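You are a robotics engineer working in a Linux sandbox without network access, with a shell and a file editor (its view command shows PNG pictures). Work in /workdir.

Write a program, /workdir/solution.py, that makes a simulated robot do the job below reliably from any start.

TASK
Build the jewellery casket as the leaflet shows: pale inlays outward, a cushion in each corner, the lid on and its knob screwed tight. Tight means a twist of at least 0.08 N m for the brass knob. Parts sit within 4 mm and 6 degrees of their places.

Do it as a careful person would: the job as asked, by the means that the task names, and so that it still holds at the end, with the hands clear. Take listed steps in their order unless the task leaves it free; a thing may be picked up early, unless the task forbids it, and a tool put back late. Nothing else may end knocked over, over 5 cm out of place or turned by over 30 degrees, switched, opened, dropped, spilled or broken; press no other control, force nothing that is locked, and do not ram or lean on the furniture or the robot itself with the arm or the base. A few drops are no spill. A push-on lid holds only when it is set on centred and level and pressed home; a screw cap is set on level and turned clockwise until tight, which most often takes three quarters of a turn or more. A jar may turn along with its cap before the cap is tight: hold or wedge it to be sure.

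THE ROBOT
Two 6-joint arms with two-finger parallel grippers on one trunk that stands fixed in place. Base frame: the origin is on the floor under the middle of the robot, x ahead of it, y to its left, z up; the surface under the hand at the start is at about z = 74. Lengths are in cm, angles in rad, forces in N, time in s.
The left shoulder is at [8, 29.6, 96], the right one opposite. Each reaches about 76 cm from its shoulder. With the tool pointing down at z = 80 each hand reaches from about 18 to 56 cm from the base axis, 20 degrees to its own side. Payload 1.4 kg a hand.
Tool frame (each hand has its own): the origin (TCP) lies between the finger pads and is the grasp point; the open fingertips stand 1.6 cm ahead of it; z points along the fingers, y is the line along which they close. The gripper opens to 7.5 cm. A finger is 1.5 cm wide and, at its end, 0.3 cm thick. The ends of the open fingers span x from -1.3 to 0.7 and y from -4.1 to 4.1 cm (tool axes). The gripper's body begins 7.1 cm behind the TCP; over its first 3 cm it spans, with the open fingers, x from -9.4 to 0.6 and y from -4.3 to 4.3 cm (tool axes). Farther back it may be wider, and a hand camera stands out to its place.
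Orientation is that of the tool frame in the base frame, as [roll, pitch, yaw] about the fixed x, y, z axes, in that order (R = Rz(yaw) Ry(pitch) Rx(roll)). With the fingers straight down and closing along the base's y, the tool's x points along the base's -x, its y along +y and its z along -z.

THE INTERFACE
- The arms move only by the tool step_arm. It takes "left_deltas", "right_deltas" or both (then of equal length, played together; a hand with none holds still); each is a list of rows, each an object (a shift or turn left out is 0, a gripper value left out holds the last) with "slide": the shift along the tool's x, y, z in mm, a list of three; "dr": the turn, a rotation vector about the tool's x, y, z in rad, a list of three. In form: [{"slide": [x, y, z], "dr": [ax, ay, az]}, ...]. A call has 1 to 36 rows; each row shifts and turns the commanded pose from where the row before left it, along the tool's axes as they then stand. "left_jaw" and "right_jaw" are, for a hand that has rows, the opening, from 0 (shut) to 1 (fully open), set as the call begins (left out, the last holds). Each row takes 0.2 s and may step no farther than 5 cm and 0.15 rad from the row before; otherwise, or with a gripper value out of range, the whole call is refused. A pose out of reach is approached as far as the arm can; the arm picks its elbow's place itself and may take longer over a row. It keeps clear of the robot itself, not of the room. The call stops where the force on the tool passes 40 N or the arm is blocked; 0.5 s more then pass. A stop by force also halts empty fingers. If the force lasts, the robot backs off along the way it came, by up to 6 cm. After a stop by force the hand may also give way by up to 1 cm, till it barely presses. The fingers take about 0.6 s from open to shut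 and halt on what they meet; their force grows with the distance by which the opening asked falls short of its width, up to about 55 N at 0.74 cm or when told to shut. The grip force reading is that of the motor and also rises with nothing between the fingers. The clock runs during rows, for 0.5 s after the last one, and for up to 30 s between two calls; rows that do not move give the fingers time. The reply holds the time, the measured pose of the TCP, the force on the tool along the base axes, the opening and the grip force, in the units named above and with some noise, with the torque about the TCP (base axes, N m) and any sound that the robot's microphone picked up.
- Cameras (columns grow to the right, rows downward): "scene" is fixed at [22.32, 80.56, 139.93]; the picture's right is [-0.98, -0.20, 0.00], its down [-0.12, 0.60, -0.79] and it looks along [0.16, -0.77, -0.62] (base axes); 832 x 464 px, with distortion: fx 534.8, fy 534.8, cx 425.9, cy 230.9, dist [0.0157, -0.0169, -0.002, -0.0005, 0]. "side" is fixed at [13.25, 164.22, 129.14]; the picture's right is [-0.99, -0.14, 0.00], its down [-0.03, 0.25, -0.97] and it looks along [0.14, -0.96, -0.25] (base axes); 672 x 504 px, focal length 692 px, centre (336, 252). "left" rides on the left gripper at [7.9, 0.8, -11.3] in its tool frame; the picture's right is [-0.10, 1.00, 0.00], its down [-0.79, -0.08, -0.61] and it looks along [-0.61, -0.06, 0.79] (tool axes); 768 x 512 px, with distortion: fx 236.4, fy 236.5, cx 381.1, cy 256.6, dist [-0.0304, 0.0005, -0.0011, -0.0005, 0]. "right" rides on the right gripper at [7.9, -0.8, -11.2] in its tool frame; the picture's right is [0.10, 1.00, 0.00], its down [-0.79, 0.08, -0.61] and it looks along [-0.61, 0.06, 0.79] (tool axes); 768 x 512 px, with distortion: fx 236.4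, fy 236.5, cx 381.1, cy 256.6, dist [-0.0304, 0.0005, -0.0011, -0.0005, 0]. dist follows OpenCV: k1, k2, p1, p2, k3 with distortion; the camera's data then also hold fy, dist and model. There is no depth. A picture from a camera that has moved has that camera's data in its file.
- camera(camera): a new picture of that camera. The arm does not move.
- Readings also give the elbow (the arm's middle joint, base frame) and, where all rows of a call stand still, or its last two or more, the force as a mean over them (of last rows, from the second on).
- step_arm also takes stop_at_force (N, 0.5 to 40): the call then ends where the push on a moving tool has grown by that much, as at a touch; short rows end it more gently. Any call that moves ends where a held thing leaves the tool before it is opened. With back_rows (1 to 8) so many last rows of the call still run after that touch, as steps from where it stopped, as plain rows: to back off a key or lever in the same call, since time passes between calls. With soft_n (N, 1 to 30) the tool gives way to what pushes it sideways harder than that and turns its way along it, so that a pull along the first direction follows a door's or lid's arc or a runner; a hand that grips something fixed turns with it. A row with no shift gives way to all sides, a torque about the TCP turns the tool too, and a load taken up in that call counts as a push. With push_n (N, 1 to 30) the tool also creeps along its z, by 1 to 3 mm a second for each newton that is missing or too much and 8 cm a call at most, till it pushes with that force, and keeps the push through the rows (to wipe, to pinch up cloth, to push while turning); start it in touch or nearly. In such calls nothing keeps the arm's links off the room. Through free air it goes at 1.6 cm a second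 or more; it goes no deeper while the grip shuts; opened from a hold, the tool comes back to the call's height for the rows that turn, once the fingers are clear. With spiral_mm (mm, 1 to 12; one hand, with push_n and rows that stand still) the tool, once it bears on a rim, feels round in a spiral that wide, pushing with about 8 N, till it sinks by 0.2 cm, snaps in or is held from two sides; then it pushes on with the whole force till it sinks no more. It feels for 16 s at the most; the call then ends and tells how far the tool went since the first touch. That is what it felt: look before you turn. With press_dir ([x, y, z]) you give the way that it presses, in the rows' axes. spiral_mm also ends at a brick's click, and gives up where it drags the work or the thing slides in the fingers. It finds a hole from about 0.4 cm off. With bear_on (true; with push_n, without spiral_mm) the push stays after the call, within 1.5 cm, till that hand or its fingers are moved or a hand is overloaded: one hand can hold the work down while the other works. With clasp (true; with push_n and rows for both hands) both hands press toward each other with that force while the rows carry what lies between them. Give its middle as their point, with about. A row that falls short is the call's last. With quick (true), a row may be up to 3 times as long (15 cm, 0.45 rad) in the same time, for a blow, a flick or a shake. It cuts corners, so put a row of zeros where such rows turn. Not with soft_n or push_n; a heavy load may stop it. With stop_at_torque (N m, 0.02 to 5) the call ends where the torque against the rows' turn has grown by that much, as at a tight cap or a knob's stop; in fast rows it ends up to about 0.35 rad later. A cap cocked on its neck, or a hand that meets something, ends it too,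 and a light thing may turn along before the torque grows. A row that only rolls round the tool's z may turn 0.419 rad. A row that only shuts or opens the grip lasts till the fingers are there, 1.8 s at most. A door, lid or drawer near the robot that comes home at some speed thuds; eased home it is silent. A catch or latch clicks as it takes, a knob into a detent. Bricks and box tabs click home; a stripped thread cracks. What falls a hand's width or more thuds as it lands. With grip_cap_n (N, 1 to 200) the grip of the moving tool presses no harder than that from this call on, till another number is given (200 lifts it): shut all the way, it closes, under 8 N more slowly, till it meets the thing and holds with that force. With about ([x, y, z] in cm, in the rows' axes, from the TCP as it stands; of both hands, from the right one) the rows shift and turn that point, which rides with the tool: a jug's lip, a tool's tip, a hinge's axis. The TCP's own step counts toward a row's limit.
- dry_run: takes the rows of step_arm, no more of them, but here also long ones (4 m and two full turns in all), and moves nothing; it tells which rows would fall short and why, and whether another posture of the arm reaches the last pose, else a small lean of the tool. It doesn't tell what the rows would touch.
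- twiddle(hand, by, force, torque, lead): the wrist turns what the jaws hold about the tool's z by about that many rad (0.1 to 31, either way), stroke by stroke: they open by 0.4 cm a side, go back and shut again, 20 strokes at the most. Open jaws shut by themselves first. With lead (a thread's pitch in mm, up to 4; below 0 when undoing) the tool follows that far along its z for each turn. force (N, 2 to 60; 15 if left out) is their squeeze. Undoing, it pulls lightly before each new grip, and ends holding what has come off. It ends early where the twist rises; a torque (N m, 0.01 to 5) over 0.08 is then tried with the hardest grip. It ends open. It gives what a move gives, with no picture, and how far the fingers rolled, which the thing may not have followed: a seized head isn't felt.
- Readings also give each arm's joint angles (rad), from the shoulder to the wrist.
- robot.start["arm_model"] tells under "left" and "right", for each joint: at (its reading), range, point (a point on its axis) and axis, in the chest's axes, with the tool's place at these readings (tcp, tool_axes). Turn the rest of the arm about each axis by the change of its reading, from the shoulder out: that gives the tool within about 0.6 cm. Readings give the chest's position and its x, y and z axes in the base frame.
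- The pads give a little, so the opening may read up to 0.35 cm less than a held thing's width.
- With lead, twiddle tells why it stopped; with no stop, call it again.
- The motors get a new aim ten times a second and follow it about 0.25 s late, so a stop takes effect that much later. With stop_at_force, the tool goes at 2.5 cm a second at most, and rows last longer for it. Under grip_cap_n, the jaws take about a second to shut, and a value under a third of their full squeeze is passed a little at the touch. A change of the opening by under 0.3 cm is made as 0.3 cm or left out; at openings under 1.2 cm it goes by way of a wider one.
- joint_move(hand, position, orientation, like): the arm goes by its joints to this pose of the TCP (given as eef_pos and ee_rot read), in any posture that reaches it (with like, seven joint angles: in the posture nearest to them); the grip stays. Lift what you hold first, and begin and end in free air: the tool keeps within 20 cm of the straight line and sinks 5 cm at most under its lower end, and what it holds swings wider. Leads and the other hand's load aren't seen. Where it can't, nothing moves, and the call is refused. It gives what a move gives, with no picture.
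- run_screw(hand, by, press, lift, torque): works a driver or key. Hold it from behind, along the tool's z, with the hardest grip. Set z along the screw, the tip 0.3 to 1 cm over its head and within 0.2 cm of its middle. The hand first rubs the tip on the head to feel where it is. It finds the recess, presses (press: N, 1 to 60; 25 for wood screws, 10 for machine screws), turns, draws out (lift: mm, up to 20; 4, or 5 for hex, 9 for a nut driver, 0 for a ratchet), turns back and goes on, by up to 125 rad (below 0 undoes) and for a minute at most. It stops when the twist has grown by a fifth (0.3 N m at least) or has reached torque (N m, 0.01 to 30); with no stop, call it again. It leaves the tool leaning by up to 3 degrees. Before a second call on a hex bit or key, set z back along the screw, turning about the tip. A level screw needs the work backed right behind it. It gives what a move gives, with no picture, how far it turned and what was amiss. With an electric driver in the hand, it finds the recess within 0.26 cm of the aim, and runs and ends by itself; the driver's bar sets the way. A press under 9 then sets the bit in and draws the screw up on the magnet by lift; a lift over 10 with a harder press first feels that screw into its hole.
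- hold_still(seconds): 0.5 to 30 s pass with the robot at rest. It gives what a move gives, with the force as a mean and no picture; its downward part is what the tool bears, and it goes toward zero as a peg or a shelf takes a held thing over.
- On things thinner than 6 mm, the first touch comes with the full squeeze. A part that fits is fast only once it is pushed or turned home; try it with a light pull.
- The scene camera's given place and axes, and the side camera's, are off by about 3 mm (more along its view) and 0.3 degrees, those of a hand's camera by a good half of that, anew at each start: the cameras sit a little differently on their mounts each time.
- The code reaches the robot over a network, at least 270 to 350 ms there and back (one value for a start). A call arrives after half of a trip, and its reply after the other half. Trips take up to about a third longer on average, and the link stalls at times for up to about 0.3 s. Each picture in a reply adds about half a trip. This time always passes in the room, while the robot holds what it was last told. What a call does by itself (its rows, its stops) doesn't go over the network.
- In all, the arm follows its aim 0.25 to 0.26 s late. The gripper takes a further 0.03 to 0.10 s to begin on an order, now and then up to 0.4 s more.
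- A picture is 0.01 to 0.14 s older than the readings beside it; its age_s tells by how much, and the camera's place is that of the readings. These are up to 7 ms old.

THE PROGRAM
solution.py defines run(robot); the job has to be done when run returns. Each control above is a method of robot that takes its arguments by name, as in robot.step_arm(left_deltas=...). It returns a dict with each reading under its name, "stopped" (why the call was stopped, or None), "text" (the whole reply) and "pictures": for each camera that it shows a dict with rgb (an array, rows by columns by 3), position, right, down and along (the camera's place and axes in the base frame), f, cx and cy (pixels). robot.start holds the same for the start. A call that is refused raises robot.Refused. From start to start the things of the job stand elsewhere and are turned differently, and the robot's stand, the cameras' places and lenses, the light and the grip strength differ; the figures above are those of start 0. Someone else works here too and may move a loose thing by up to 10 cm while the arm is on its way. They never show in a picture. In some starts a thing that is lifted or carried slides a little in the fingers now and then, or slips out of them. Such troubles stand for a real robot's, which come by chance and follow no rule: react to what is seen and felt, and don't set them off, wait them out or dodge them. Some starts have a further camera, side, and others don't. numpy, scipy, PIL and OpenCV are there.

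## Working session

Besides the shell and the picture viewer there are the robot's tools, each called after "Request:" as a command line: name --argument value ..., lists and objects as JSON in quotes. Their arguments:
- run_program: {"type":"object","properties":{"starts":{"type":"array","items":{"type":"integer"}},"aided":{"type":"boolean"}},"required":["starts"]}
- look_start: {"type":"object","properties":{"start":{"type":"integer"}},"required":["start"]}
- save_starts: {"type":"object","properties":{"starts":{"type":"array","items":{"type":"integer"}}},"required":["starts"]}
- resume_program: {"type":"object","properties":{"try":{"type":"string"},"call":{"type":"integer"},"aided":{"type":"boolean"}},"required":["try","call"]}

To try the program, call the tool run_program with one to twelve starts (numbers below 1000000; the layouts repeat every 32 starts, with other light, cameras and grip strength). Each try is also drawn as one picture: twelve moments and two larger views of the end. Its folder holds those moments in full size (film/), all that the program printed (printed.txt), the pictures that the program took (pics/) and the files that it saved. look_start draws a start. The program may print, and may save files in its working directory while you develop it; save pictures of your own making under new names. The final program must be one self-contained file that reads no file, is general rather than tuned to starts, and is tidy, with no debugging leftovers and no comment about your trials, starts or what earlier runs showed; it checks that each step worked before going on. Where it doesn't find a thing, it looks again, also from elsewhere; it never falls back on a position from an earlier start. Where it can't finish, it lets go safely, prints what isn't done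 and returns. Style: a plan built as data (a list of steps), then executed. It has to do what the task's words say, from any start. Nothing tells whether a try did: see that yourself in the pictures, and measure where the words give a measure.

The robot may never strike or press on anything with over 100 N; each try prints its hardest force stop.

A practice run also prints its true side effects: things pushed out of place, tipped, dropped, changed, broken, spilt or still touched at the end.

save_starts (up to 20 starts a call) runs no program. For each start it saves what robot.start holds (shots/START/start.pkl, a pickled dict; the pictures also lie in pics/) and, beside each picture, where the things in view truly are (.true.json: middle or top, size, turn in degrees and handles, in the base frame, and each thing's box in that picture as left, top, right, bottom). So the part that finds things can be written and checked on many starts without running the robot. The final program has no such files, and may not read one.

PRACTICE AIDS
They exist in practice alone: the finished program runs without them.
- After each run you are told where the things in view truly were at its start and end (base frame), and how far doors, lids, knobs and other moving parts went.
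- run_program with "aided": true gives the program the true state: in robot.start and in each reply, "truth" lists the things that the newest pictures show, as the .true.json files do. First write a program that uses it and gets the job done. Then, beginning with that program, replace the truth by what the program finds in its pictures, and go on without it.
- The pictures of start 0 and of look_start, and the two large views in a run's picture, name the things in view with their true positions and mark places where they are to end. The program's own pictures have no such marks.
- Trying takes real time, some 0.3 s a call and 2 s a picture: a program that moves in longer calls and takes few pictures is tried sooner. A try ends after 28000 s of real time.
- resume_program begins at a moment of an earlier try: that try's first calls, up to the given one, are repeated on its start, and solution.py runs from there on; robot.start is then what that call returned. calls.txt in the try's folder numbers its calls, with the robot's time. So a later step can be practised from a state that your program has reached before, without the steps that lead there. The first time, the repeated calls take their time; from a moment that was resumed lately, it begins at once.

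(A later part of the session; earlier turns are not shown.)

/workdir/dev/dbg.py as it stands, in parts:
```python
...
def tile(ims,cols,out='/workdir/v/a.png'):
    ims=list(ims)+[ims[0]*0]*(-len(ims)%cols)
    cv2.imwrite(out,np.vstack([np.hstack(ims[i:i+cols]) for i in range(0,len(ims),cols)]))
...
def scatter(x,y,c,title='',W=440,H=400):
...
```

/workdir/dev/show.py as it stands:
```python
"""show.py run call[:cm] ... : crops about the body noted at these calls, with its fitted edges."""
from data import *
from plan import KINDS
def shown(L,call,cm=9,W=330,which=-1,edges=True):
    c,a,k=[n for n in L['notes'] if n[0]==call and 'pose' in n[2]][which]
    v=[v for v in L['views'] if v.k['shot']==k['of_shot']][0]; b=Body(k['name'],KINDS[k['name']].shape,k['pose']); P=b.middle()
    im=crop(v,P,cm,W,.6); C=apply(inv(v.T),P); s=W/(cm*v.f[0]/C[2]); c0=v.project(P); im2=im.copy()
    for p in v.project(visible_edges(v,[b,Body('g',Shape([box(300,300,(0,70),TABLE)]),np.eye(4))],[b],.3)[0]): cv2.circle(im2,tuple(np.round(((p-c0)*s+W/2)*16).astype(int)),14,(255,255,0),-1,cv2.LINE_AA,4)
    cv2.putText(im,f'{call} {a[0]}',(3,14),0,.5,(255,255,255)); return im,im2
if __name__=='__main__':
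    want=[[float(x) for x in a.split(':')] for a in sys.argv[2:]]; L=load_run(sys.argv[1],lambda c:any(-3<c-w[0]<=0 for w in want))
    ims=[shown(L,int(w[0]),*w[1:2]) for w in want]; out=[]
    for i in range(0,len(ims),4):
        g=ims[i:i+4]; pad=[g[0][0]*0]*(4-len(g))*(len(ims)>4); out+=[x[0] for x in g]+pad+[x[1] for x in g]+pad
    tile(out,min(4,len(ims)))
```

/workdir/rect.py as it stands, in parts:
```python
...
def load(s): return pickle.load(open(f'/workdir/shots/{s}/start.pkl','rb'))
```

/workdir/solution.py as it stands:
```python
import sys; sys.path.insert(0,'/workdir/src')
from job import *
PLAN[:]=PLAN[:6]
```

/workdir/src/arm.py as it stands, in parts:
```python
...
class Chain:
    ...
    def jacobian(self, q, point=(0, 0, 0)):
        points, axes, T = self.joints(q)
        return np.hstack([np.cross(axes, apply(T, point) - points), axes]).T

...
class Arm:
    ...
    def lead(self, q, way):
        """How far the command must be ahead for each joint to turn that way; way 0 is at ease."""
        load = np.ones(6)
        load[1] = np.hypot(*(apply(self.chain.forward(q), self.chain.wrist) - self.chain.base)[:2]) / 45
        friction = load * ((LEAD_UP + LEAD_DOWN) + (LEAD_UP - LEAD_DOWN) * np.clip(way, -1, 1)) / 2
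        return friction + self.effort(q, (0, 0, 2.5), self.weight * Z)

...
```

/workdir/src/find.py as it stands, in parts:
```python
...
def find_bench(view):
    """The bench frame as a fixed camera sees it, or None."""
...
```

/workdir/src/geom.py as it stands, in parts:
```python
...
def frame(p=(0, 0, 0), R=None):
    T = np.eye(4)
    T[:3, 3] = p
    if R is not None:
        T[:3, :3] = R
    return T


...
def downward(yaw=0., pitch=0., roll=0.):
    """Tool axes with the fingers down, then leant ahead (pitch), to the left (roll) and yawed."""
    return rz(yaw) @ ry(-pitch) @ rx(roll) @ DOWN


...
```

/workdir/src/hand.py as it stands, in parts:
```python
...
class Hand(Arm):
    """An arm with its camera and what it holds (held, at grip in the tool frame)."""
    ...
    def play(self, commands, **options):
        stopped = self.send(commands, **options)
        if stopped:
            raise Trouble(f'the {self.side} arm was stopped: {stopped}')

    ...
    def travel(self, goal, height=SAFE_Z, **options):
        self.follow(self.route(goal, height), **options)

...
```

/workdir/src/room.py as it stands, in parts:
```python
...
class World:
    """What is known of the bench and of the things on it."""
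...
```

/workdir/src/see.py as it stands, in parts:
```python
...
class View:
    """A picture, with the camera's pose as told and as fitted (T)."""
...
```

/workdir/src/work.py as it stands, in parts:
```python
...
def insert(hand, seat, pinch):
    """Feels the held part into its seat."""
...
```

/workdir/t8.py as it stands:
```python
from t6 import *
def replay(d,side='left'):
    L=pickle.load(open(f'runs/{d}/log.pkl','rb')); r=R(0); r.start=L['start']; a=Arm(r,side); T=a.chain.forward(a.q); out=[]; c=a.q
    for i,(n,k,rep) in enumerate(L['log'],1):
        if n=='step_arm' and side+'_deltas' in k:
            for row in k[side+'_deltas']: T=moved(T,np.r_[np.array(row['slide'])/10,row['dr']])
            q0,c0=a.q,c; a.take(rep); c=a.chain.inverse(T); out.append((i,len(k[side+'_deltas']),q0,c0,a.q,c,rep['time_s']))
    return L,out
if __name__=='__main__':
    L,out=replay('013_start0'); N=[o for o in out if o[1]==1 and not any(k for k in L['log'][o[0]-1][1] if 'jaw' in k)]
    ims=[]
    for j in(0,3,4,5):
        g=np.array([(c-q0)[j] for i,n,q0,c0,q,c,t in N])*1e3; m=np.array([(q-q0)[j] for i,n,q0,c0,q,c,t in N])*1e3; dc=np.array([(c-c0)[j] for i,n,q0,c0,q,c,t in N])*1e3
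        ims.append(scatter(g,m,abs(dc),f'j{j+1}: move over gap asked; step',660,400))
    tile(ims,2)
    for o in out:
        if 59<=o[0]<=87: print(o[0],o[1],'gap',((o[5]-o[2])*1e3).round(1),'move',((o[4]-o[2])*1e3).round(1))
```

View /workdir/start0/pics/000_scene.png

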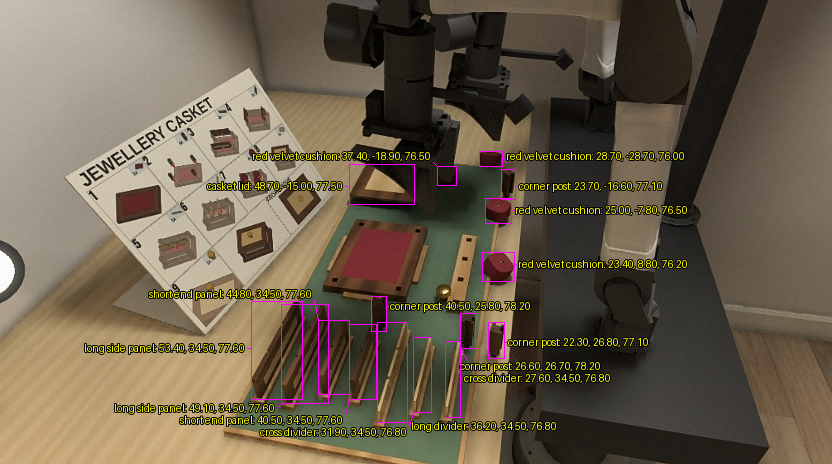

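```bash
cd /workdir; cat > dev/sysid.py <<'EOF'
import sys; sys.path.insert(0,'/workdir/src')
from hand import *
def run(robot):
    robot=Spy(robot); STATE['quiet']=True; out=[]
    S=find_bench(View(robot.start['pictures']['scene'])); w=World(S)
    R=Hand(robot,'right',w); R.travel(frame((27,-47,100),downward(-.3)),88)
    h=Hand(robot,'left',w); h.travel(frame((46,8,88),downward(0,0)),86)
    def rec(tag,cs):
        h.play(cs); out.append((tag,np.array(cs),h.q.copy(),h.reply['time_s']))
    q0=h.q.copy(); c0=q0+h.lead(q0,0); rec('0',[c0]*3)
    E=np.eye(6)
    ramp_=np.r_[np.arange(0,45,1.5),np.arange(45,-45,-1.5),np.arange(-45,1,1.5)]*1e-3
    for a in ramp_: rec('A4',[c0+a*E[3]])
    for a in ramp_: rec('A156',[c0+a*(E[4]+E[5]+.6*E[0])])
    L=E[0]*.6+E[3]+E[4]+E[5]
    for k in range(20):
        t=(k//4)*.002
        rec('C',[c0+(t+a)*L for a in(-.05,-.05,-.05,-.03,-.01,.005,.012,.017,.02,.02)]); rec('C+',[h.command])
    L=np.array([.008,.027,.016,.012,.0115,.014])
    for k in range(20):
        t=(k//4)*.002
        rec('B',[c0+t+L*a*(-1)**i for i,a in enumerate(np.linspace(2.4,.5,14)) for _ in(0,1)]+[c0+t]); rec('B+',[h.command])
    for k in range(20):
        t=(k//4)*.002
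        rec('D',[c0+t+L*a*(-1)**i for i,a in enumerate(np.linspace(4,.5,30))]+[c0+t]); rec('D+',[h.command])
    pickle.dump((c0,out),open('id.pkl','wb'))
EOF
cp dev/sysid.py solution.py
```

```text
(no output)
```

Request:
run_program --starts '[0,3]'

```text
start 0: the program ran to its end; ended at 883 s after 407 calls; force stops 0; side effects: none; picture: runs/014_start0/film.png
truly, at the start (base frame, cm): corner post middle [40.5, 25.8, 78.2], turned 7.0 degrees; corner post middle [26.6, 26.7, 78.2], turned -94.0 degrees; corner post middle [22.3, 26.8, 77.1], turned -10.0 degrees; corner post middle [23.7, -16.6, 77.1], turned -48.0 degrees; long side panel middle [53.4, 34.5, 77.6], turned -90.0 degrees; long side panel middle [49.1, 34.5, 77.6], turned -90.0 degrees; short end panel middle [44.8, 34.5, 77.6], turned -90.0 degrees; short end panel middle [40.5, 34.5, 77.6], turned -90.0 degrees; long divider middle [36.2, 34.5, 76.8], turned -90.0 degrees; cross divider middle [31.9, 34.5, 76.8], turned -90.0 degrees; cross divider middle [27.6, 34.5, 76.8], turned -90.0 degrees; red velvet cushion middle [37.4, -18.9, 76.5], turned 177.0 degrees; red velvet cushion middle [28.7, -28.7, 76.0], turned 53.0 degrees; red velvet cushion middle [25.0, -7.8, 76.5], turned 69.0 degrees; red velvet cushion middle [23.4, 8.8, 76.2], turned 131.0 degrees; casket lid middle [48.7, -15.0, 77.5], turned -90.0 degrees
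truly, at the end (base frame, cm): corner post middle [40.5, 25.8, 78.2], turned 7.0 degrees; corner post middle [26.6, 26.7, 78.2], turned -94.0 degrees; corner post middle [22.3, 26.8, 77.1], turned -10.0 degrees; corner post middle [23.7, -16.6, 77.1], turned -48.0 degrees; long side panel middle [53.4, 34.5, 77.6], turned -90.0 degrees; long side panel middle [49.1, 34.5, 77.6], turned -90.0 degrees; short end panel middle [44.8, 34.5, 77.6], turned -90.0 degrees; short end panel middle [40.5, 34.5, 77.6], turned -90.0 degrees; long divider middle [36.2, 34.5, 76.8], turned -90.0 degrees; cross divider middle [31.9, 34.5, 76.8], turned -90.0 degrees; cross divider middle [27.6, 34.5, 76.8], turned -90.0 degrees; red velvet cushion middle [37.4, -18.9, 76.5], turned 177.0 degrees; red velvet cushion middle [28.7, -28.7, 76.0], turned 53.0 degrees; red velvet cushion middle [25.0, -7.8, 76.5], turned 69.0 degrees; red velvet cushion middle [23.4, 8.8, 76.2], turned 131.0 degrees; casket lid middle [48.7, -15.0, 77.5], turned -90.0 degrees

start 3: the program ran to its end; ended at 881 s after 407 calls; force stops 0; side effects: none; picture: runs/014_start3/film.png
truly, at the start (base frame, cm): corner post middle [26.8, 10.6, 77.1], turned 128.0 degrees; corner post middle [27.0, 1.5, 77.1], turned -111.0 degrees; corner post middle [31.1, -7.4, 78.2], turned 57.0 degrees; corner post middle [36.1, 14.5, 78.2], turned 32.0 degrees; long side panel middle [58.4, 24.5, 77.6], turned -90.0 degrees; long side panel middle [54.1, 24.5, 77.6], turned -90.0 degrees; short end panel middle [49.8, 24.5, 77.6], turned -90.0 degrees; short end panel middle [45.5, 24.5, 77.6], turned -90.0 degrees; long divider middle [41.2, 24.5, 76.8], turned -90.0 degrees; cross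 divider middle [36.9, 24.5, 76.8], turned -90.0 degrees; cross divider middle [32.6, 24.5, 76.8], turned -90.0 degrees; red velvet cushion middle [34.5, -38.0, 76.2], turned -117.0 degrees; red velvet cushion middle [42.6, -24.7, 76.5], turned -143.0 degrees; red velvet cushion middle [27.2, -21.2, 75.9], turned 161.0 degrees; red velvet cushion middle [30.9, -30.6, 76.5], turned 178.0 degrees; casket lid middle [53.7, -25.0, 77.5], turned -90.0 degrees
truly, at the end (base frame, cm): corner post middle [26.8, 10.6, 77.1], turned 128.0 degrees; corner post middle [27.0, 1.5, 77.1], turned -111.0 degrees; corner post middle [31.1, -7.4, 78.2], turned 57.0 degrees; corner post middle [36.1, 14.5, 78.2], turned 32.0 degrees; long side panel middle [58.4, 24.5, 77.6], turned -90.0 degrees; long side panel middle [54.1, 24.5, 77.6], turned -90.0 degrees; short end panel middle [49.8, 24.5, 77.6], turned -90.0 degrees; short end panel middle [45.5, 24.5, 77.6], turned -90.0 degrees; long divider middle [41.2, 24.5, 76.8], turned -90.0 degrees; cross divider middle [36.9, 24.5, 76.8], turned -90.0 degrees; cross divider middle [32.6, 24.5, 76.8], turned -90.0 degrees; red velvet cushion middle [34.5, -38.0, 76.2], turned -117.0 degrees; red velvet cushion middle [42.6, -24.7, 76.5], turned -143.0 degrees; red velvet cushion middle [27.2, -21.2, 75.9], turned 161.0 degrees; red velvet cushion middle [30.9, -30.6, 76.5], turned 178.0 degrees; casket lid middle [53.7, -25.0, 77.5], turned -90.0 degrees
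```

```bash
cd /workdir; cat > t9.py <<'EOF'
import sys; sys.path[:0]=['src','dev']
from dbg import *
import inspect as I
ims=[]
for s in (0,3):
    c0,out=pickle.load(open(f'runs/014_start{s}/id.pkl','rb'))
    for tag,j in(('A4',3),('A156',4),('A156',5),('A156',0)):
        A=[o for o in out if o[0]==tag]; c=np.array([o[1][-1][j]-c0[j] for o in A])*1e3; q=np.array([o[2][j]-c0[j] for o in A])*1e3
        ims.append(scatter(c,c-q,np.arange(len(c)),f'j{j+1} gap over command',330,300))
    for tag in 'CBD':
        A=np.array([o[2]-c0 for o in out if o[0]==tag])*1e3; B=np.array([o[2]-c0 for o in out if o[0]==tag+'+'])*1e3; t=np.arange(20)//4*2.
        print(s,tag,'settle',np.abs(B-A).mean(0).round(1))
        for j in range(6):
            if tag!='C' or j in(0,3,4,5): print('   j',j+1,(B[:,j]-t*(.6 if tag=='C' and j==0 else 1)).round(1).tolist())
tile(ims,4)
EOF
python t9.py
```

```text
0 C settle [0.2 0.1 0.3 0.4 0.6 0.5]
   j 1 [3.3, 4.7, 3.1, 3.2, 3.2, 4.0, 3.0, 4.0, 3.4, 3.7, 1.9, 3.5, 2.4, 4.9, 5.1, 5.2, 4.2, 6.0, 5.1, 3.5]
   j 4 [-0.5, 15.4, 0.7, 8.9, 10.6, 11.5, 11.8, 17.4, 12.5, 8.0, 0.3, 13.3, 5.5, 3.7, 2.4, 9.5, 10.8, 16.2, 10.8, 6.7]
   j 5 [7.5, 1.5, 6.1, 6.9, 3.3, 4.8, 4.5, 2.9, 5.7, 1.3, 4.5, 4.7, 6.1, 3.7, 0.8, 1.2, 4.5, 0.5, 1.9, 4.5]
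   j 6 [3.1, 7.8, 6.5, 6.5, 6.7, 9.1, 3.0, 7.1, 4.4, 6.5, 5.6, 4.5, 5.4, 7.6, 10.3, 7.9, 7.4, 9.8, 4.4, 6.0]
0 B settle [0.3 0.2 0.6 0.6 0.3 0.2]
   j 1 [1.6, 2.7, -0.4, 1.0, 1.2, -1.6, -1.7, -0.7, -0.2, -0.2, -1.2, -0.7, -0.6, -1.3, -2.0, -1.6, -0.4, 0.1, -2.0, -1.0]
   j 2 [4.2, 15.3, 3.4, 2.0, 6.2, 15.6, 5.2, 12.7, 10.3, 1.5, 7.8, 6.9, 5.6, 2.5, 0.8, 4.7, 1.0, -2.4, -8.0, -10.1]
   j 3 [-4.2, -4.5, 11.4, -4.8, -7.9, -8.4, -7.4, -0.1, -13.6, 5.5, 0.1, -12.0, -4.1, 13.6, 7.2, 11.4, 28.9, 3.0, 17.0, 34.4]
   j 4 [0.6, 3.9, -10.5, -0.1, 1.7, 2.6, -0.6, 3.5, 5.7, -0.7, 0.7, -0.7, 1.9, -10.4, -2.6, 0.5, -8.4, -1.2, -10.2, -11.5]
   j 5 [-2.5, -3.5, -1.4, -3.9, -5.1, -5.4, -4.1, -6.1, -5.8, -7.0, -4.9, -6.3, -7.6, -6.5, -6.0, -6.1, -7.5, -7.8, -6.3, -8.3]
   j 6 [1.8, 1.9, 2.8, 3.5, -1.0, -1.8, -1.9, -2.4, -1.1, -0.6, -0.6, -1.0, -2.9, -3.2, -2.5, -0.3, -0.5, -0.1, -0.1, 0.6]
0 D settle [0.2 0.2 0.4 0.5 0.2 0.1]
   j 1 [-0.9, -2.0, -2.7, -2.0, -2.6, -2.7, -2.9, -3.2, -3.9, -5.1, -4.6, -3.2, -5.5, -4.7, -6.2, -5.1, -6.9, -5.6, -6.0, -6.0]
   j 2 [-9.8, -15.0, -16.6, -15.8, -17.1, -21.4, -18.8, -30.3, -26.5, -27.0, -22.3, -18.9, -24.1, -18.5, -13.2, -15.5, -11.2, -11.2, -9.2, -8.3]
   j 3 [24.0, 44.5, 36.9, 36.7, 37.4, 50.7, 51.6, 58.7, 59.0, 55.6, 52.6, 52.6, 45.8, 48.5, 37.3, 36.4, 36.2, 35.1, 27.0, 26.3]
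   j 4 [-11.8, -18.0, -19.3, -23.8, -21.7, -26.8, -29.6, -31.2, -30.3, -30.8, -31.6, -29.1, -26.4, -27.3, -25.7, -23.3, -18.5, -20.7, -17.9, -14.5]
   j 5 [-5.8, -4.0, -5.0, -3.5, -2.0, -4.0, -1.7, 0.1, -2.0, -1.7, -2.3, -5.4, -3.6, -3.9, -3.6, -3.5, -4.9, -2.8, -2.0, -1.0]
   j 6 [-1.5, -4.1, -6.5, -9.2, -7.3, -5.4, -6.0, -3.6, -4.0, -5.6, -7.4, -7.6, -4.2, -4.9, -5.0, -3.5, -3.4, -4.7, -3.0, -3.0]
3 C settle [0.3 0.2 0.3 0.8 0.5 0.5]
   j 1 [4.1, 3.7, 5.3, 5.9, 6.5, 3.5, 6.5, 4.7, 5.2, 4.5, 4.3, 4.2, 4.3, 2.7, 4.2, 3.7, 3.2, 2.8, 3.1, 3.5]
   j 4 [16.7, 4.5, 4.3, 10.0, 13.3, 7.8, 16.5, -2.4, 9.7, 4.7, 7.1, 11.2, 10.9, 10.7, 8.7, 17.8, 5.8, 18.3, 13.4, 3.6]
   j 5 [6.6, 6.6, 6.9, 2.6, 2.7, 8.8, 5.2, 4.1, 5.6, 3.7, 4.3, 9.4, 5.8, 6.2, 3.2, 5.1, 1.9, 6.5, 2.5, 4.2]
   j 6 [8.5, 4.8, 9.6, 8.4, 8.3, 4.8, 10.3, 8.5, 6.3, 7.9, 7.8, 4.8, 7.4, 7.6, 6.4, 7.1, 5.5, 7.1, 7.4, 5.2]
3 B settle [0.2 0.3 0.8 0.6 0.1 0.1]
   j 1 [-2.0, -0.6, -4.2, -3.4, -1.1, -1.0, -2.5, -1.3, -2.0, -1.2, -3.0, -4.6, -2.4, -3.2, -4.5, -3.9, -4.6, -3.3, -4.7, -5.3]
   j 2 [16.3, 1.4, 16.8, 3.2, -3.6, 3.0, -3.3, 7.4, 12.0, 12.8, 10.8, 18.1, 7.9, 11.2, 14.1, 15.2, 20.6, 7.5, 9.1, 19.7]
   j 3 [-0.1, 15.1, -3.6, 5.5, 17.7, -22.6, 22.9, -24.5, 5.3, -7.7, 5.1, -7.6, 10.9, 5.1, -26.7, -5.6, -13.7, -18.1, -21.7, -40.3]
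   j 4 [-2.5, -9.2, -2.2, -4.6, -7.7, 3.9, -12.9, 6.2, -1.0, 9.0, -4.5, -1.7, -6.6, -3.5, 13.9, 3.7, 4.2, 3.5, 1.4, 13.4]
   j 5 [0.1, 0.2, 1.7, 3.2, 1.2, 0.1, -0.5, -0.4, 1.1, -0.8, 1.6, 1.2, 2.3, 0.6, 3.3, 3.7, 3.0, 4.6, 2.7, 2.9]
   j 6 [-1.5, -1.9, -6.8, -3.9, -2.7, -3.0, -2.3, 1.4, -2.0, -0.6, -2.6, -5.0, -2.2, -2.6, -4.3, -3.0, -3.4, -2.7, -3.5, -4.7]
3 D settle [0.1 0.3 0.6 0.4 0.1 0.1]
   j 1 [-7.3, -7.8, -9.8, -8.9, -9.2, -10.6, -11.8, -10.5, -12.4, -12.5, -13.3, -13.5, -13.7, -14.5, -11.8, -12.0, -14.4, -13.2, -13.7, -13.9]
   j 2 [23.1, 15.2, 18.3, 27.3, 12.3, 11.4, 16.2, 2.7, 1.2, -6.3, 5.0, 3.9, -0.8, 11.6, 10.2, 21.5, 18.2, 18.1, 11.1, 20.1]
   j 3 [-12.3, -11.2, -11.6, -25.3, -26.8, -20.5, -26.0, 6.8, -0.9, 0.7, 5.5, 13.6, 11.4, -0.5, -1.1, -1.8, -14.3, -12.1, -2.3, -21.0]
   j 4 [1.8, 5.2, 5.7, 14.5, 11.7, 9.0, 3.7, -12.2, -7.5, -11.9, -12.8, -21.9, -18.4, -9.6, -11.8, -5.1, 1.3, 0.4, -6.7, 7.4]
   j 5 [3.1, 5.3, 5.0, 5.9, 8.1, 8.2, 7.2, 7.8, 7.7, 8.1, 7.7, 7.9, 6.4, 4.2, 2.8, 1.8, 0.6, 3.1, 3.5, 2.4]
   j 6 [-6.2, -6.5, -5.5, -6.5, -6.2, -9.4, -13.0, -11.0, -11.2, -11.4, -12.6, -14.9, -14.4, -11.8, -12.4, -11.5, -14.8, -14.6, -16.5, -17.6]
```

View /workdir/v/a.png

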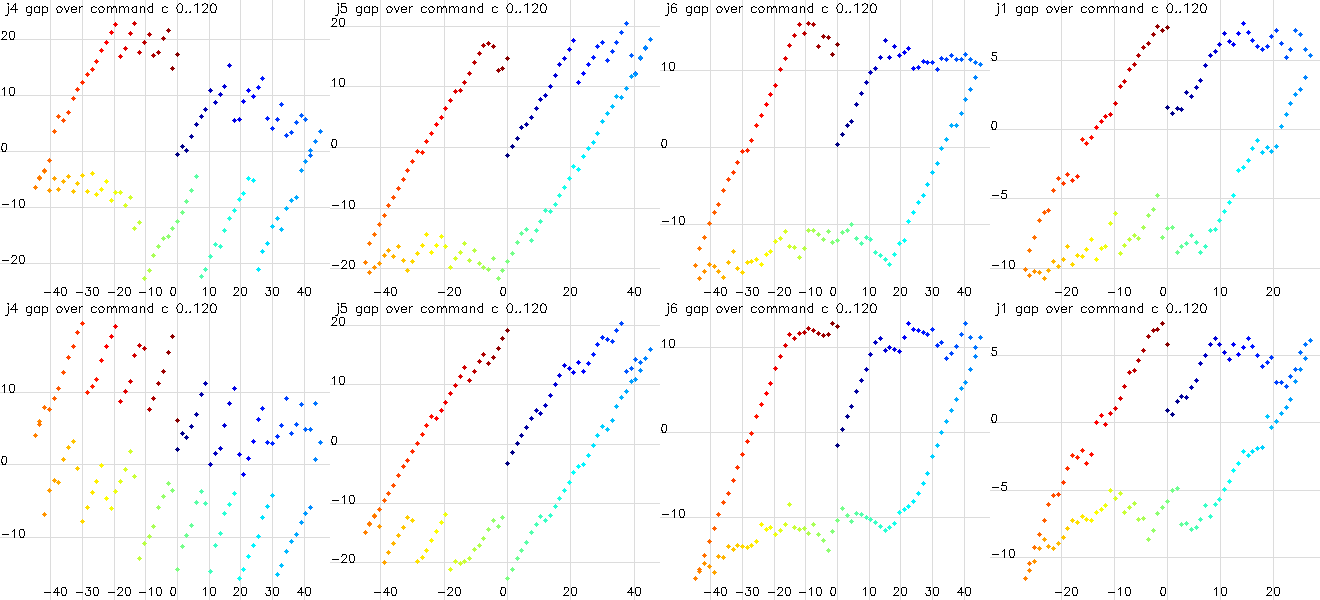

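```bash
cd /workdir; cat > t10.py <<'EOF'
from t8 import *
L,out=replay(sys.argv[1] if len(sys.argv)>1 else '013_start0'); r=R(0); r.start=L['start']; a=Arm(r,'left'); ims=[]; D=[]
for i,n,q0,c0,q,c,t in out:
    rep=L['log'][i-1][2]; w=np.r_[rep['left_contact_force'],100*np.array(rep['left_torque'])]
    g=-w@a.chain.jacobian(q)/STIFFNESS; D.append((i,n,*g,*(c-q)))
D=np.array(D)
for j in range(6): ims.append(scatter(D[:,8+j]*1e3,D[:,2+j]*1e3,D[:,0],f'j{j+1}: torque/K over gap',440,300))
for j in range(6): ims.append(scatter(D[:,0],(D[:,2+j]-D[:,8+j])*1e3,np.minimum(D[:,1],10),f'j{j+1}: torque/K - gap over call',440,300))
tile(ims,3)
print(L['log'][70][2]['text']); print(L['log'][70][1])
EOF
python t10.py
```

```text
time_s: 144.6
left_eef_pos: [50.22, 3.23, 81.75]
left_ee_rot: [-3.068, 0.351, 1.689]
left_contact_force: [0.9, -1.4, 0.4]
left_torque: [0.03, -0.15, -0.05]
left_finger_gap: 1.72
left_finger_force: 54.8
left_joint angles: [0.506, 1.096, 0.0, 0.792, 1.105, 1.244, -0.934]
left_elbow: [28.29, 17.7, 108.09]
right_eef_pos: [26.95, -45.85, 99.57]
right_ee_rot: [3.072, -0.026, 2.813]
right_contact_force: [0.7, -0.3, -0.9]
right_torque: [-0.03, 0.11, 0.05]
right_finger_gap: 7.49
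right_finger_force: 0.0
right_joint angles: [-0.635, 0.166, 0.0, 1.59, 1.431, 1.511, -0.307]
right_elbow: [11.09, -33.79, 122.0]
left joints allow a turn about the tool's z of: [1.047, -2.967]
chest position: [0.0, 0.01, 96.0]
chest axes: [[1.0, 0.0, 0.0], [0.0, 1.0, 0.0], [0.0, 0.0, 1.0]]
{'left_deltas': [{'slide': [-2.5835465856449247, -4.2698008778661745, 0.5864727690500615], 'dr': [0.021544246495066408, -0.01754325993141752, -0.003539720420058971]}]}
```

View /workdir/v/a.png

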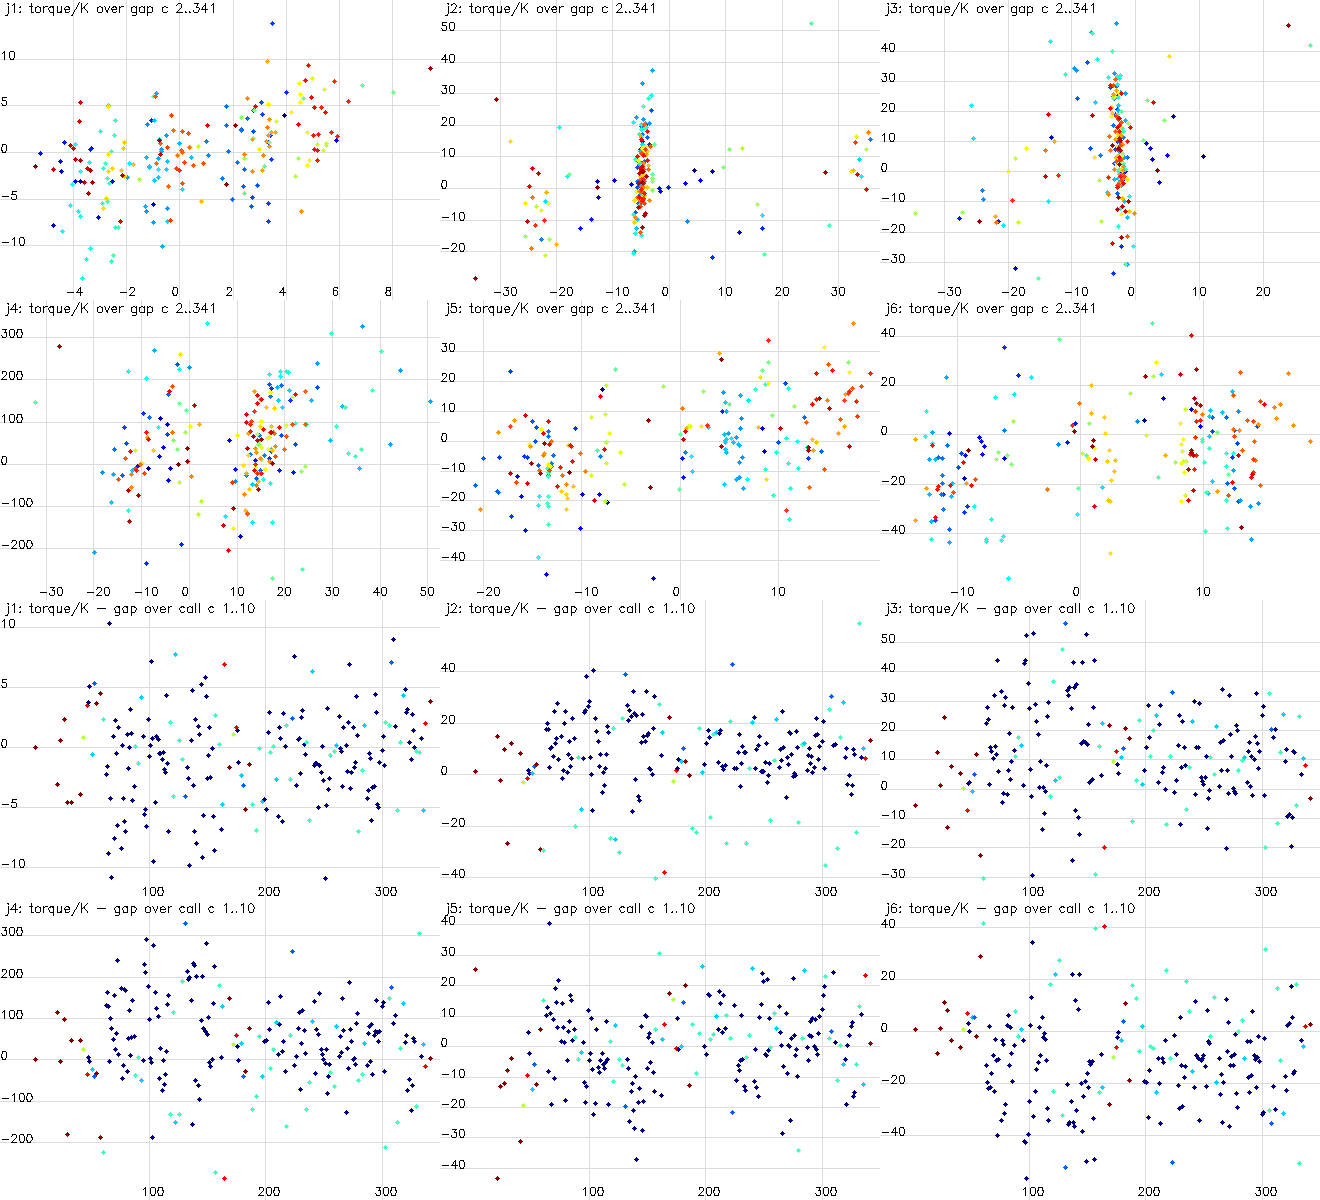

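```bash
cd /workdir; grep -h "TEXT" runs/01[0-3]_start*/notes.txt | cut -c1-420 | sort | uniq -c | sort -rn | head -8; grep follow runs/013_start0/notes.txt | sed -E 's/ +/ /g' | cut -c1-70 | head -60; python - <<'EOF'
import pickle,sys
sys.path[:0]=['src','dev']
L=pickle.load(open('runs/013_start0/log.pkl','rb'))
for n,k,r in L['log']:
    if n=='dry_run': print({a:b for a,b in r.items()}); break
print(L['start']['text'][:1500])
EOF
```

```text
      1 [9] TEXT ["left hand would fall short: row 32, 33, 34, 35 (row 32: the arm would meet the robot's body; short by 0.4 cm and 0.0 rad; no clear posture reaches the last pose from here; it does with the tool turned by [0.0, 0.436, -0.297] rad about the base axes)"]
      1 [8] TEXT ["left hand would fall short: row 18, 19, 20, 21, 22, 23, 24, 25, 26, 27, 28, 29, 30, 31, 32, 33, 34, 35 (row 18: the arm would meet the robot's body; short by 0.5 cm and 0.0 rad; no clear posture reaches the last pose from here; it does with the tool turned by [-0.244, 0.105, -0.052] rad about the base axes)"]
      1 [34] TEXT ["right hand would fall short: row 27, 28, 29, 30, 31, 32 (row 27: the arm would meet the robot's body; short by 0.6 cm and 0.0 rad; no clear posture reaches the last pose from here; it does with the tool turned by [0.052, 0.209, 0.14] rad about the base axes)"]
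      1 [14] TEXT ["left hand would fall short: row 29, 30, 31, 32, 33, 34, 35 (row 29: the arm would meet the robot's body; short by 0.5 cm and 0.0 rad; no clear posture reaches the last pose from here)"]
      1 [13] TEXT ["left hand would fall short: row 26, 27, 28, 29, 30, 31, 32, 33, 34, 35 (row 26: the arm would meet the robot's body; short by 0.6 cm and 0.0 rad; no clear posture reaches the last pose from here)"]
      1 [12] TEXT ["left hand would fall short: row 16, 17, 18, 19, 20, 21, 22, 23, 24, 25, 26 (row 16: the arm would meet the robot's body; short by 0.6 cm and 0.0 rad; no clear posture reaches the last pose from here; it does with the tool turned by [0.0, 0.524, 0.07] rad about the base axes)"]
      1 [11] TEXT ["left hand would fall short: row 23, 24, 25, 26, 27, 28, 29, 30, 31, 32, 33, 34, 35 (row 23: the arm would meet the robot's body; short by 0.4 cm and 0.0 rad; no clear posture reaches the last pose from here)"]
      1 [10] TEXT ["left hand would fall short: row 27, 28, 29, 30, 31, 32, 33, 34, 35 (row 27: the arm would meet the robot's body; short by 0.7 cm and 0.0 rad; no clear posture reaches the last pose from here; it does with the tool turned by [-0.244, -0.07, 0.07] rad about the base axes)"]
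[2] follow left 9 q err [ 0. 2. -5. 2. 3. 2.]
[4] follow right 15 q err [ 2. -8. -11. -1. -3. 2.]
[7] follow right 13 q err [-5. 1. -0. 1. 11. -1.]
[10] follow right 13 q err [-1. -1. 1. -2. -3. 2.]
[13] follow right 19 q err [ 0. -1. 2. -0. 4. -2.]
[16] follow right 14 q err [-0. -3. 8. -6. -4. 5.]
[19] follow right 20 q err [ 3. -1. -1. 2. -3. -1.]
[21] follow left 7 q err [ 1. 1. -0. 0. -3. 2.]
[24] follow left 12 q err [-0. -1. 3. -2. 2. -2.]
[27] follow left 20 q err [ 0. 0. 3. -2. -3. 4.]
[30] follow left 13 q err [-3. -4. 9. -5. 5. 0.]
[33] follow left 14 q err [-2. -3. 4. -3. -2. -1.]
[36] follow right 1 q err [-1. -2. 1. 1. 0. -0.]
[38] follow right 2 q err [-3. 8. -1. 1. -3. 1.]
[41] follow left 13 q err [-1. -2. 3. -1. 8. -3.]
[44] follow left 2 q err [ 2. -1. 1. 0. 5. 2.]
[47] follow left 5 q err [ 2. 2. 2. -2. 3. 2.]
[53] follow left 3 q err [ 4. 1. 3. -10. -0. -0.]
[55] follow left 9 q err [-3. -1. 9. -7. -1. -0.]
[58] follow left 23 q err [-3. -6. 8. -5. 1. -0.]
[61] follow left 3 q err [-0. 3. -1. 3. 5. 1.]
[91] follow left 3 q err [ -1. 2. 14. -10. -1. 2.]
[93] follow left 2 q err [-1. -1. 13. -4. -1. -1.]
[121] follow left 3 q err [ -0. 1. 15. -14. -1. -2.]
[123] follow left 2 q err [-1. -6. 10. -8. -1. 1.]
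[129] follow left 3 q err [ 1. -3. 15. -14. -1. 0.]
[131] follow left 1 q err [ 0. -1. 19. -10. -1. -1.]
[160] follow left 5 q err [ 1. 1. -14. 20. -5. -1.]
[165] follow left 7 q err [-0. -2. -3. -6. 0. -0.]
[169] follow left 12 q err [-4. 4. 4. -4. -3. -5.]
[172] follow left 2 q err [-1. -2. 4. -4. -2. -4.]
[175] follow left 5 q err [-1. -3. 1. -3. -3. -1.]
[181] follow left 3 q err [ -2. 0. 9. -12. -2. -1.]
[183] follow left 9 q err [ 2. -4. 16. -13. -0. 1.]
[186] follow left 15 q err [-2. -3. 6. -5. 3. -2.]
[189] follow left 3 q err [-2. -6. 10. -8. 2. -2.]
[195] follow left 3 q err [-1. 5. 8. -8. -0. -0.]
[197] follow left 2 q err [-2. 3. 8. -3. 2. -2.]
[207] follow left 3 q err [-0. 4. 10. -9. -0. -1.]
[209] follow left 2 q err [-1. 2. 7. -5. 2. -1.]
[221] follow left 3 q err [-3. 6. -4. -4. -2. -0.]
[223] follow left 1 q err [-1. 9. 0. -4. -3. -0.]
[238] follow left 3 q err [-1. 1. 12. -9. -0. -1.]
[240] follow left 2 q err [ 1. 3. 2. -8. -2. 0.]
[259] follow left 3 q err [ 0. 5. 11. -8. 0. -0.]
[261] follow left 2 q err [-3. 5. 4. -2. 5. -4.]
[283] follow left 3 q err [-0. 5. 9. -8. -2. 1.]
[285] follow left 2 q err [-2. 3. 2. -6. -3. -2.]
[306] follow left 3 q err [-1. 6. 3. -8. -0. -1.]
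[308] follow left 1 q err [-0. 5. 3. -2. 3. -2.]
[316] follow left 3 q err [ 1. 6. 4. -6. 0. -1.]
[318] follow left 2 q err [-0. 4. 2. -7. -4. -2.]
[332] follow left 5 q err [ -1. -2. -11. 15. 3. 1.]
[337] follow left 7 q err [-0. 2. 6. -6. -0. -0.]
[341] follow left 29 q err [ 1. -6. 2. -4. 6. 2.]
{'stopped': None, 'text': 'every row is in reach', 'every row is in reach': ''}
time_s: 0.0
left_eef_pos: [31.63, 24.16, 102.2]
left_ee_rot: [3.128, 0.005, 3.133]
left_contact_force: [-0.7, 0.2, -0.2]
left_torque: [-0.01, -0.02, 0.01]
left_finger_gap: 7.49
left_finger_force: 0.1
left_joint angles: [0.201, 0.14, 0.0, 1.508, 1.492, 1.585, 0.194]
left_elbow: [11.49, 28.93, 122.09]
right_eef_pos: [26.38, -6.93, 96.73]
right_ee_rot: [-3.135, 0.005, -3.124]
right_contact_force: [-0.2, -0.7, 0.1]
right_torque: [0.03, 0.0, -0.02]
right_finger_gap: 7.49
right_finger_force: 0.0
right_joint angles: [0.756, 0.257, 0.0, 1.585, 1.302, 1.58, 0.738]
right_elbow: [12.29, -24.01, 121.51]
chest position: [0.0, 0.01, 96.0]
chest axes: [[1.0, 0.0, 0.0], [0.0, 1.0, 0.0], [0.0, 0.0, 1.0]]
```

```bash
cd /workdir; cat dev/data.py; cat dev/dbg.py | head -60; cd dev; python show.py 013_start0 56 127 158 161
```

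```text
from dbg import *
from hand import *
import glob,os,sys,json
sys.path.insert(0,'/workdir')
from truth import things
STATE['quiet']=True
def load_pic(f):
    c=json.load(open(f[:-4]+'.json')); c['rgb']=cv2.imread(f)[...,::-1].copy(); return c
def load_run(d,calls=None):
    L=pickle.load(open(f'/workdir/runs/{d}/log.pkl','rb')); views=[]
    files=[f for f in sorted(glob.glob(f'/workdir/runs/{d}/pics/*.png'),key=lambda f:int(os.path.basename(f).split('_')[0])) if not os.path.basename(f).startswith('000')]
    for c,a,k in L['notes']:
        if ('pic' in k or 'shot' in k) and (calls is None or calls(c)):
            v=View(k['pic'] if 'pic' in k else load_pic(files[k['shot']-1])); v.T=k['T']; m=k['mask'] if 'pic' in k else np.frombuffer(zlib.decompress(k['mask']),np.uint8)
            v.mask=np.unpackbits(m)[:v.h*v.w].reshape(v.h,v.w)>0; v.call=c; v.what=a; v.k=k; views.append(v)
    L['views']=views; return L
def true_base(s):
    lid=[x for x in things(s%32) if x['name']=='casket lid'][0]['centre']; return np.array([lid[0]-3.7,lid[1]+25,0])
def bgr(v): return (255*(v.rgb/255)**.7).astype(np.uint8)[...,::-1].copy()
def bench_of(L): return find_bench(View(L['start']['pictures']['scene']))
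def true_loose(s,S):
    """True things expressed in the frame in which the run saw the bench (upright ones only are exact)."""
    M=S@frame(-true_base(s)); out=[]
    for t in things(s%32):
        if t['name']=='corner post': out.append(('post',M@frame(t['centre'],rz(t['yaw']*DEG)),t))
        if 'cushion' in t['name']: out.append(('cushion',M@frame(t['centre'],rz(t['yaw']*DEG)),t))
    return out
RUNS=[d for d in sorted(os.listdir('/workdir/runs')) if d[:3] in('009','010')]
def crop(v,P,cm=9,W=220,gamma=.8):
    C=apply(inv(v.T),P); c=v.project(P); s=W/(cm*v.f[0]/max(C[2],1))
    im=cv2.warpAffine(v.rgb.astype(np.float32),np.array([[s,0,W/2-s*c[0]],[0,s,W/2-s*c[1]]]),(W,W),flags=cv2.INTER_CUBIC)
    return (255*(im.clip(0,255)/255)**gamma).astype(np.uint8)[...,::-1].copy()
import sys; sys.path.insert(0,'/workdir/src')
from see import *
from arm import *
import pickle
np.set_printoptions(precision=3,suppress=True,linewidth=200)
def draw(view,bodies,wanted=None,s=2,mask=True,room=.3,col=(255,255,0)):
    im=cv2.resize((255*(view.rgb/255)**.65).astype(np.uint8),None,fx=s,fy=s,interpolation=cv2.INTER_CUBIC)[...,::-1].copy()
    P,_,_=visible_edges(view,bodies,wanted or bodies,room)
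    for p in view.project(P): cv2.circle(im,tuple(np.round(((p+.5)*s-.5)*16).astype(int)),11,col,-1,cv2.LINE_AA,4)
    if mask:
        cs,_=cv2.findContours(cv2.resize(view.mask.astype(np.uint8),None,fx=s,fy=s,interpolation=cv2.INTER_NEAREST),cv2.RETR_LIST,cv2.CHAIN_APPROX_NONE); cv2.drawContours(im,cs,-1,(0,0,255),1)
    return im
def zoom(view,bodies,wanted,P,w=120,W=480,**k):
    s=max(1,round(W/w)); im=draw(view,bodies,wanted,s,**k); c=(view.project(np.array(P,float))+.5)*s
    return cv2.warpAffine(im,np.array([[1,0,W/2-int(c[0])],[0,1,W/2-int(c[1])]],float),(W,W))
def tile(ims,cols,out='/workdir/v/a.png'):
    ims=list(ims)+[ims[0]*0]*(-len(ims)%cols)
    cv2.imwrite(out,np.vstack([np.hstack(ims[i:i+cols]) for i in range(0,len(ims),cols)]))
def kit_bodies(bx,by):
    S=frame((bx,by,0))
    return [Body('bench',BENCH,S)]+[Body(f'r{k}',s,S@frame((RACK_X-k*RACK_PITCH,RACK_Y,MAT_Z))) for k,s in enumerate(RACKED)]+[Body('lid',LID,S@frame(LID_REST))]
def scatter(x,y,c,title='',W=440,H=400):
    im=np.full((H,W,3),255,np.uint8); x,y,c=map(np.array,(x,y,c)); fx=lambda v:(35+(v-x.min())/np.ptp(x)*(W-45)); fy=lambda v:(H-22-(v-y.min())/np.ptp(y)*(H-45))
    for v,f,hor in((x,fx,0),(y,fy,1)):
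        st=10**np.floor(np.log10(np.ptp(v)/3)); st*=1 if np.ptp(v)/st<9 else 2 if np.ptp(v)/st<18 else 5
        for t in np.arange(np.ceil(v.min()/st)*st,v.max(),st):
            p=int(f(t)); cv2.line(im,(0,p) if hor else (p,0),(W,p) if hor else (p,H),(220,220,220)); cv2.putText(im,'%g'%round(t,4),(0,p) if hor else (p-8,H-5),0,.38,(0,0,0))
    col=cv2.applyColorMap((255*(c-c.min())/(np.ptp(c)+1e-9)).astype(np.uint8)[None],cv2.COLORMAP_JET)[0]
    for a,b,k in zip(x,y,col): cv2.circle(im,(int(fx(a)),int(fy(b))),2,k.tolist(),-1)
    cv2.putText(im,title+' c %.3g..%.3g'%(c.min(),c.max()),(5,12),0,.42,(0,0,0)); return im
```

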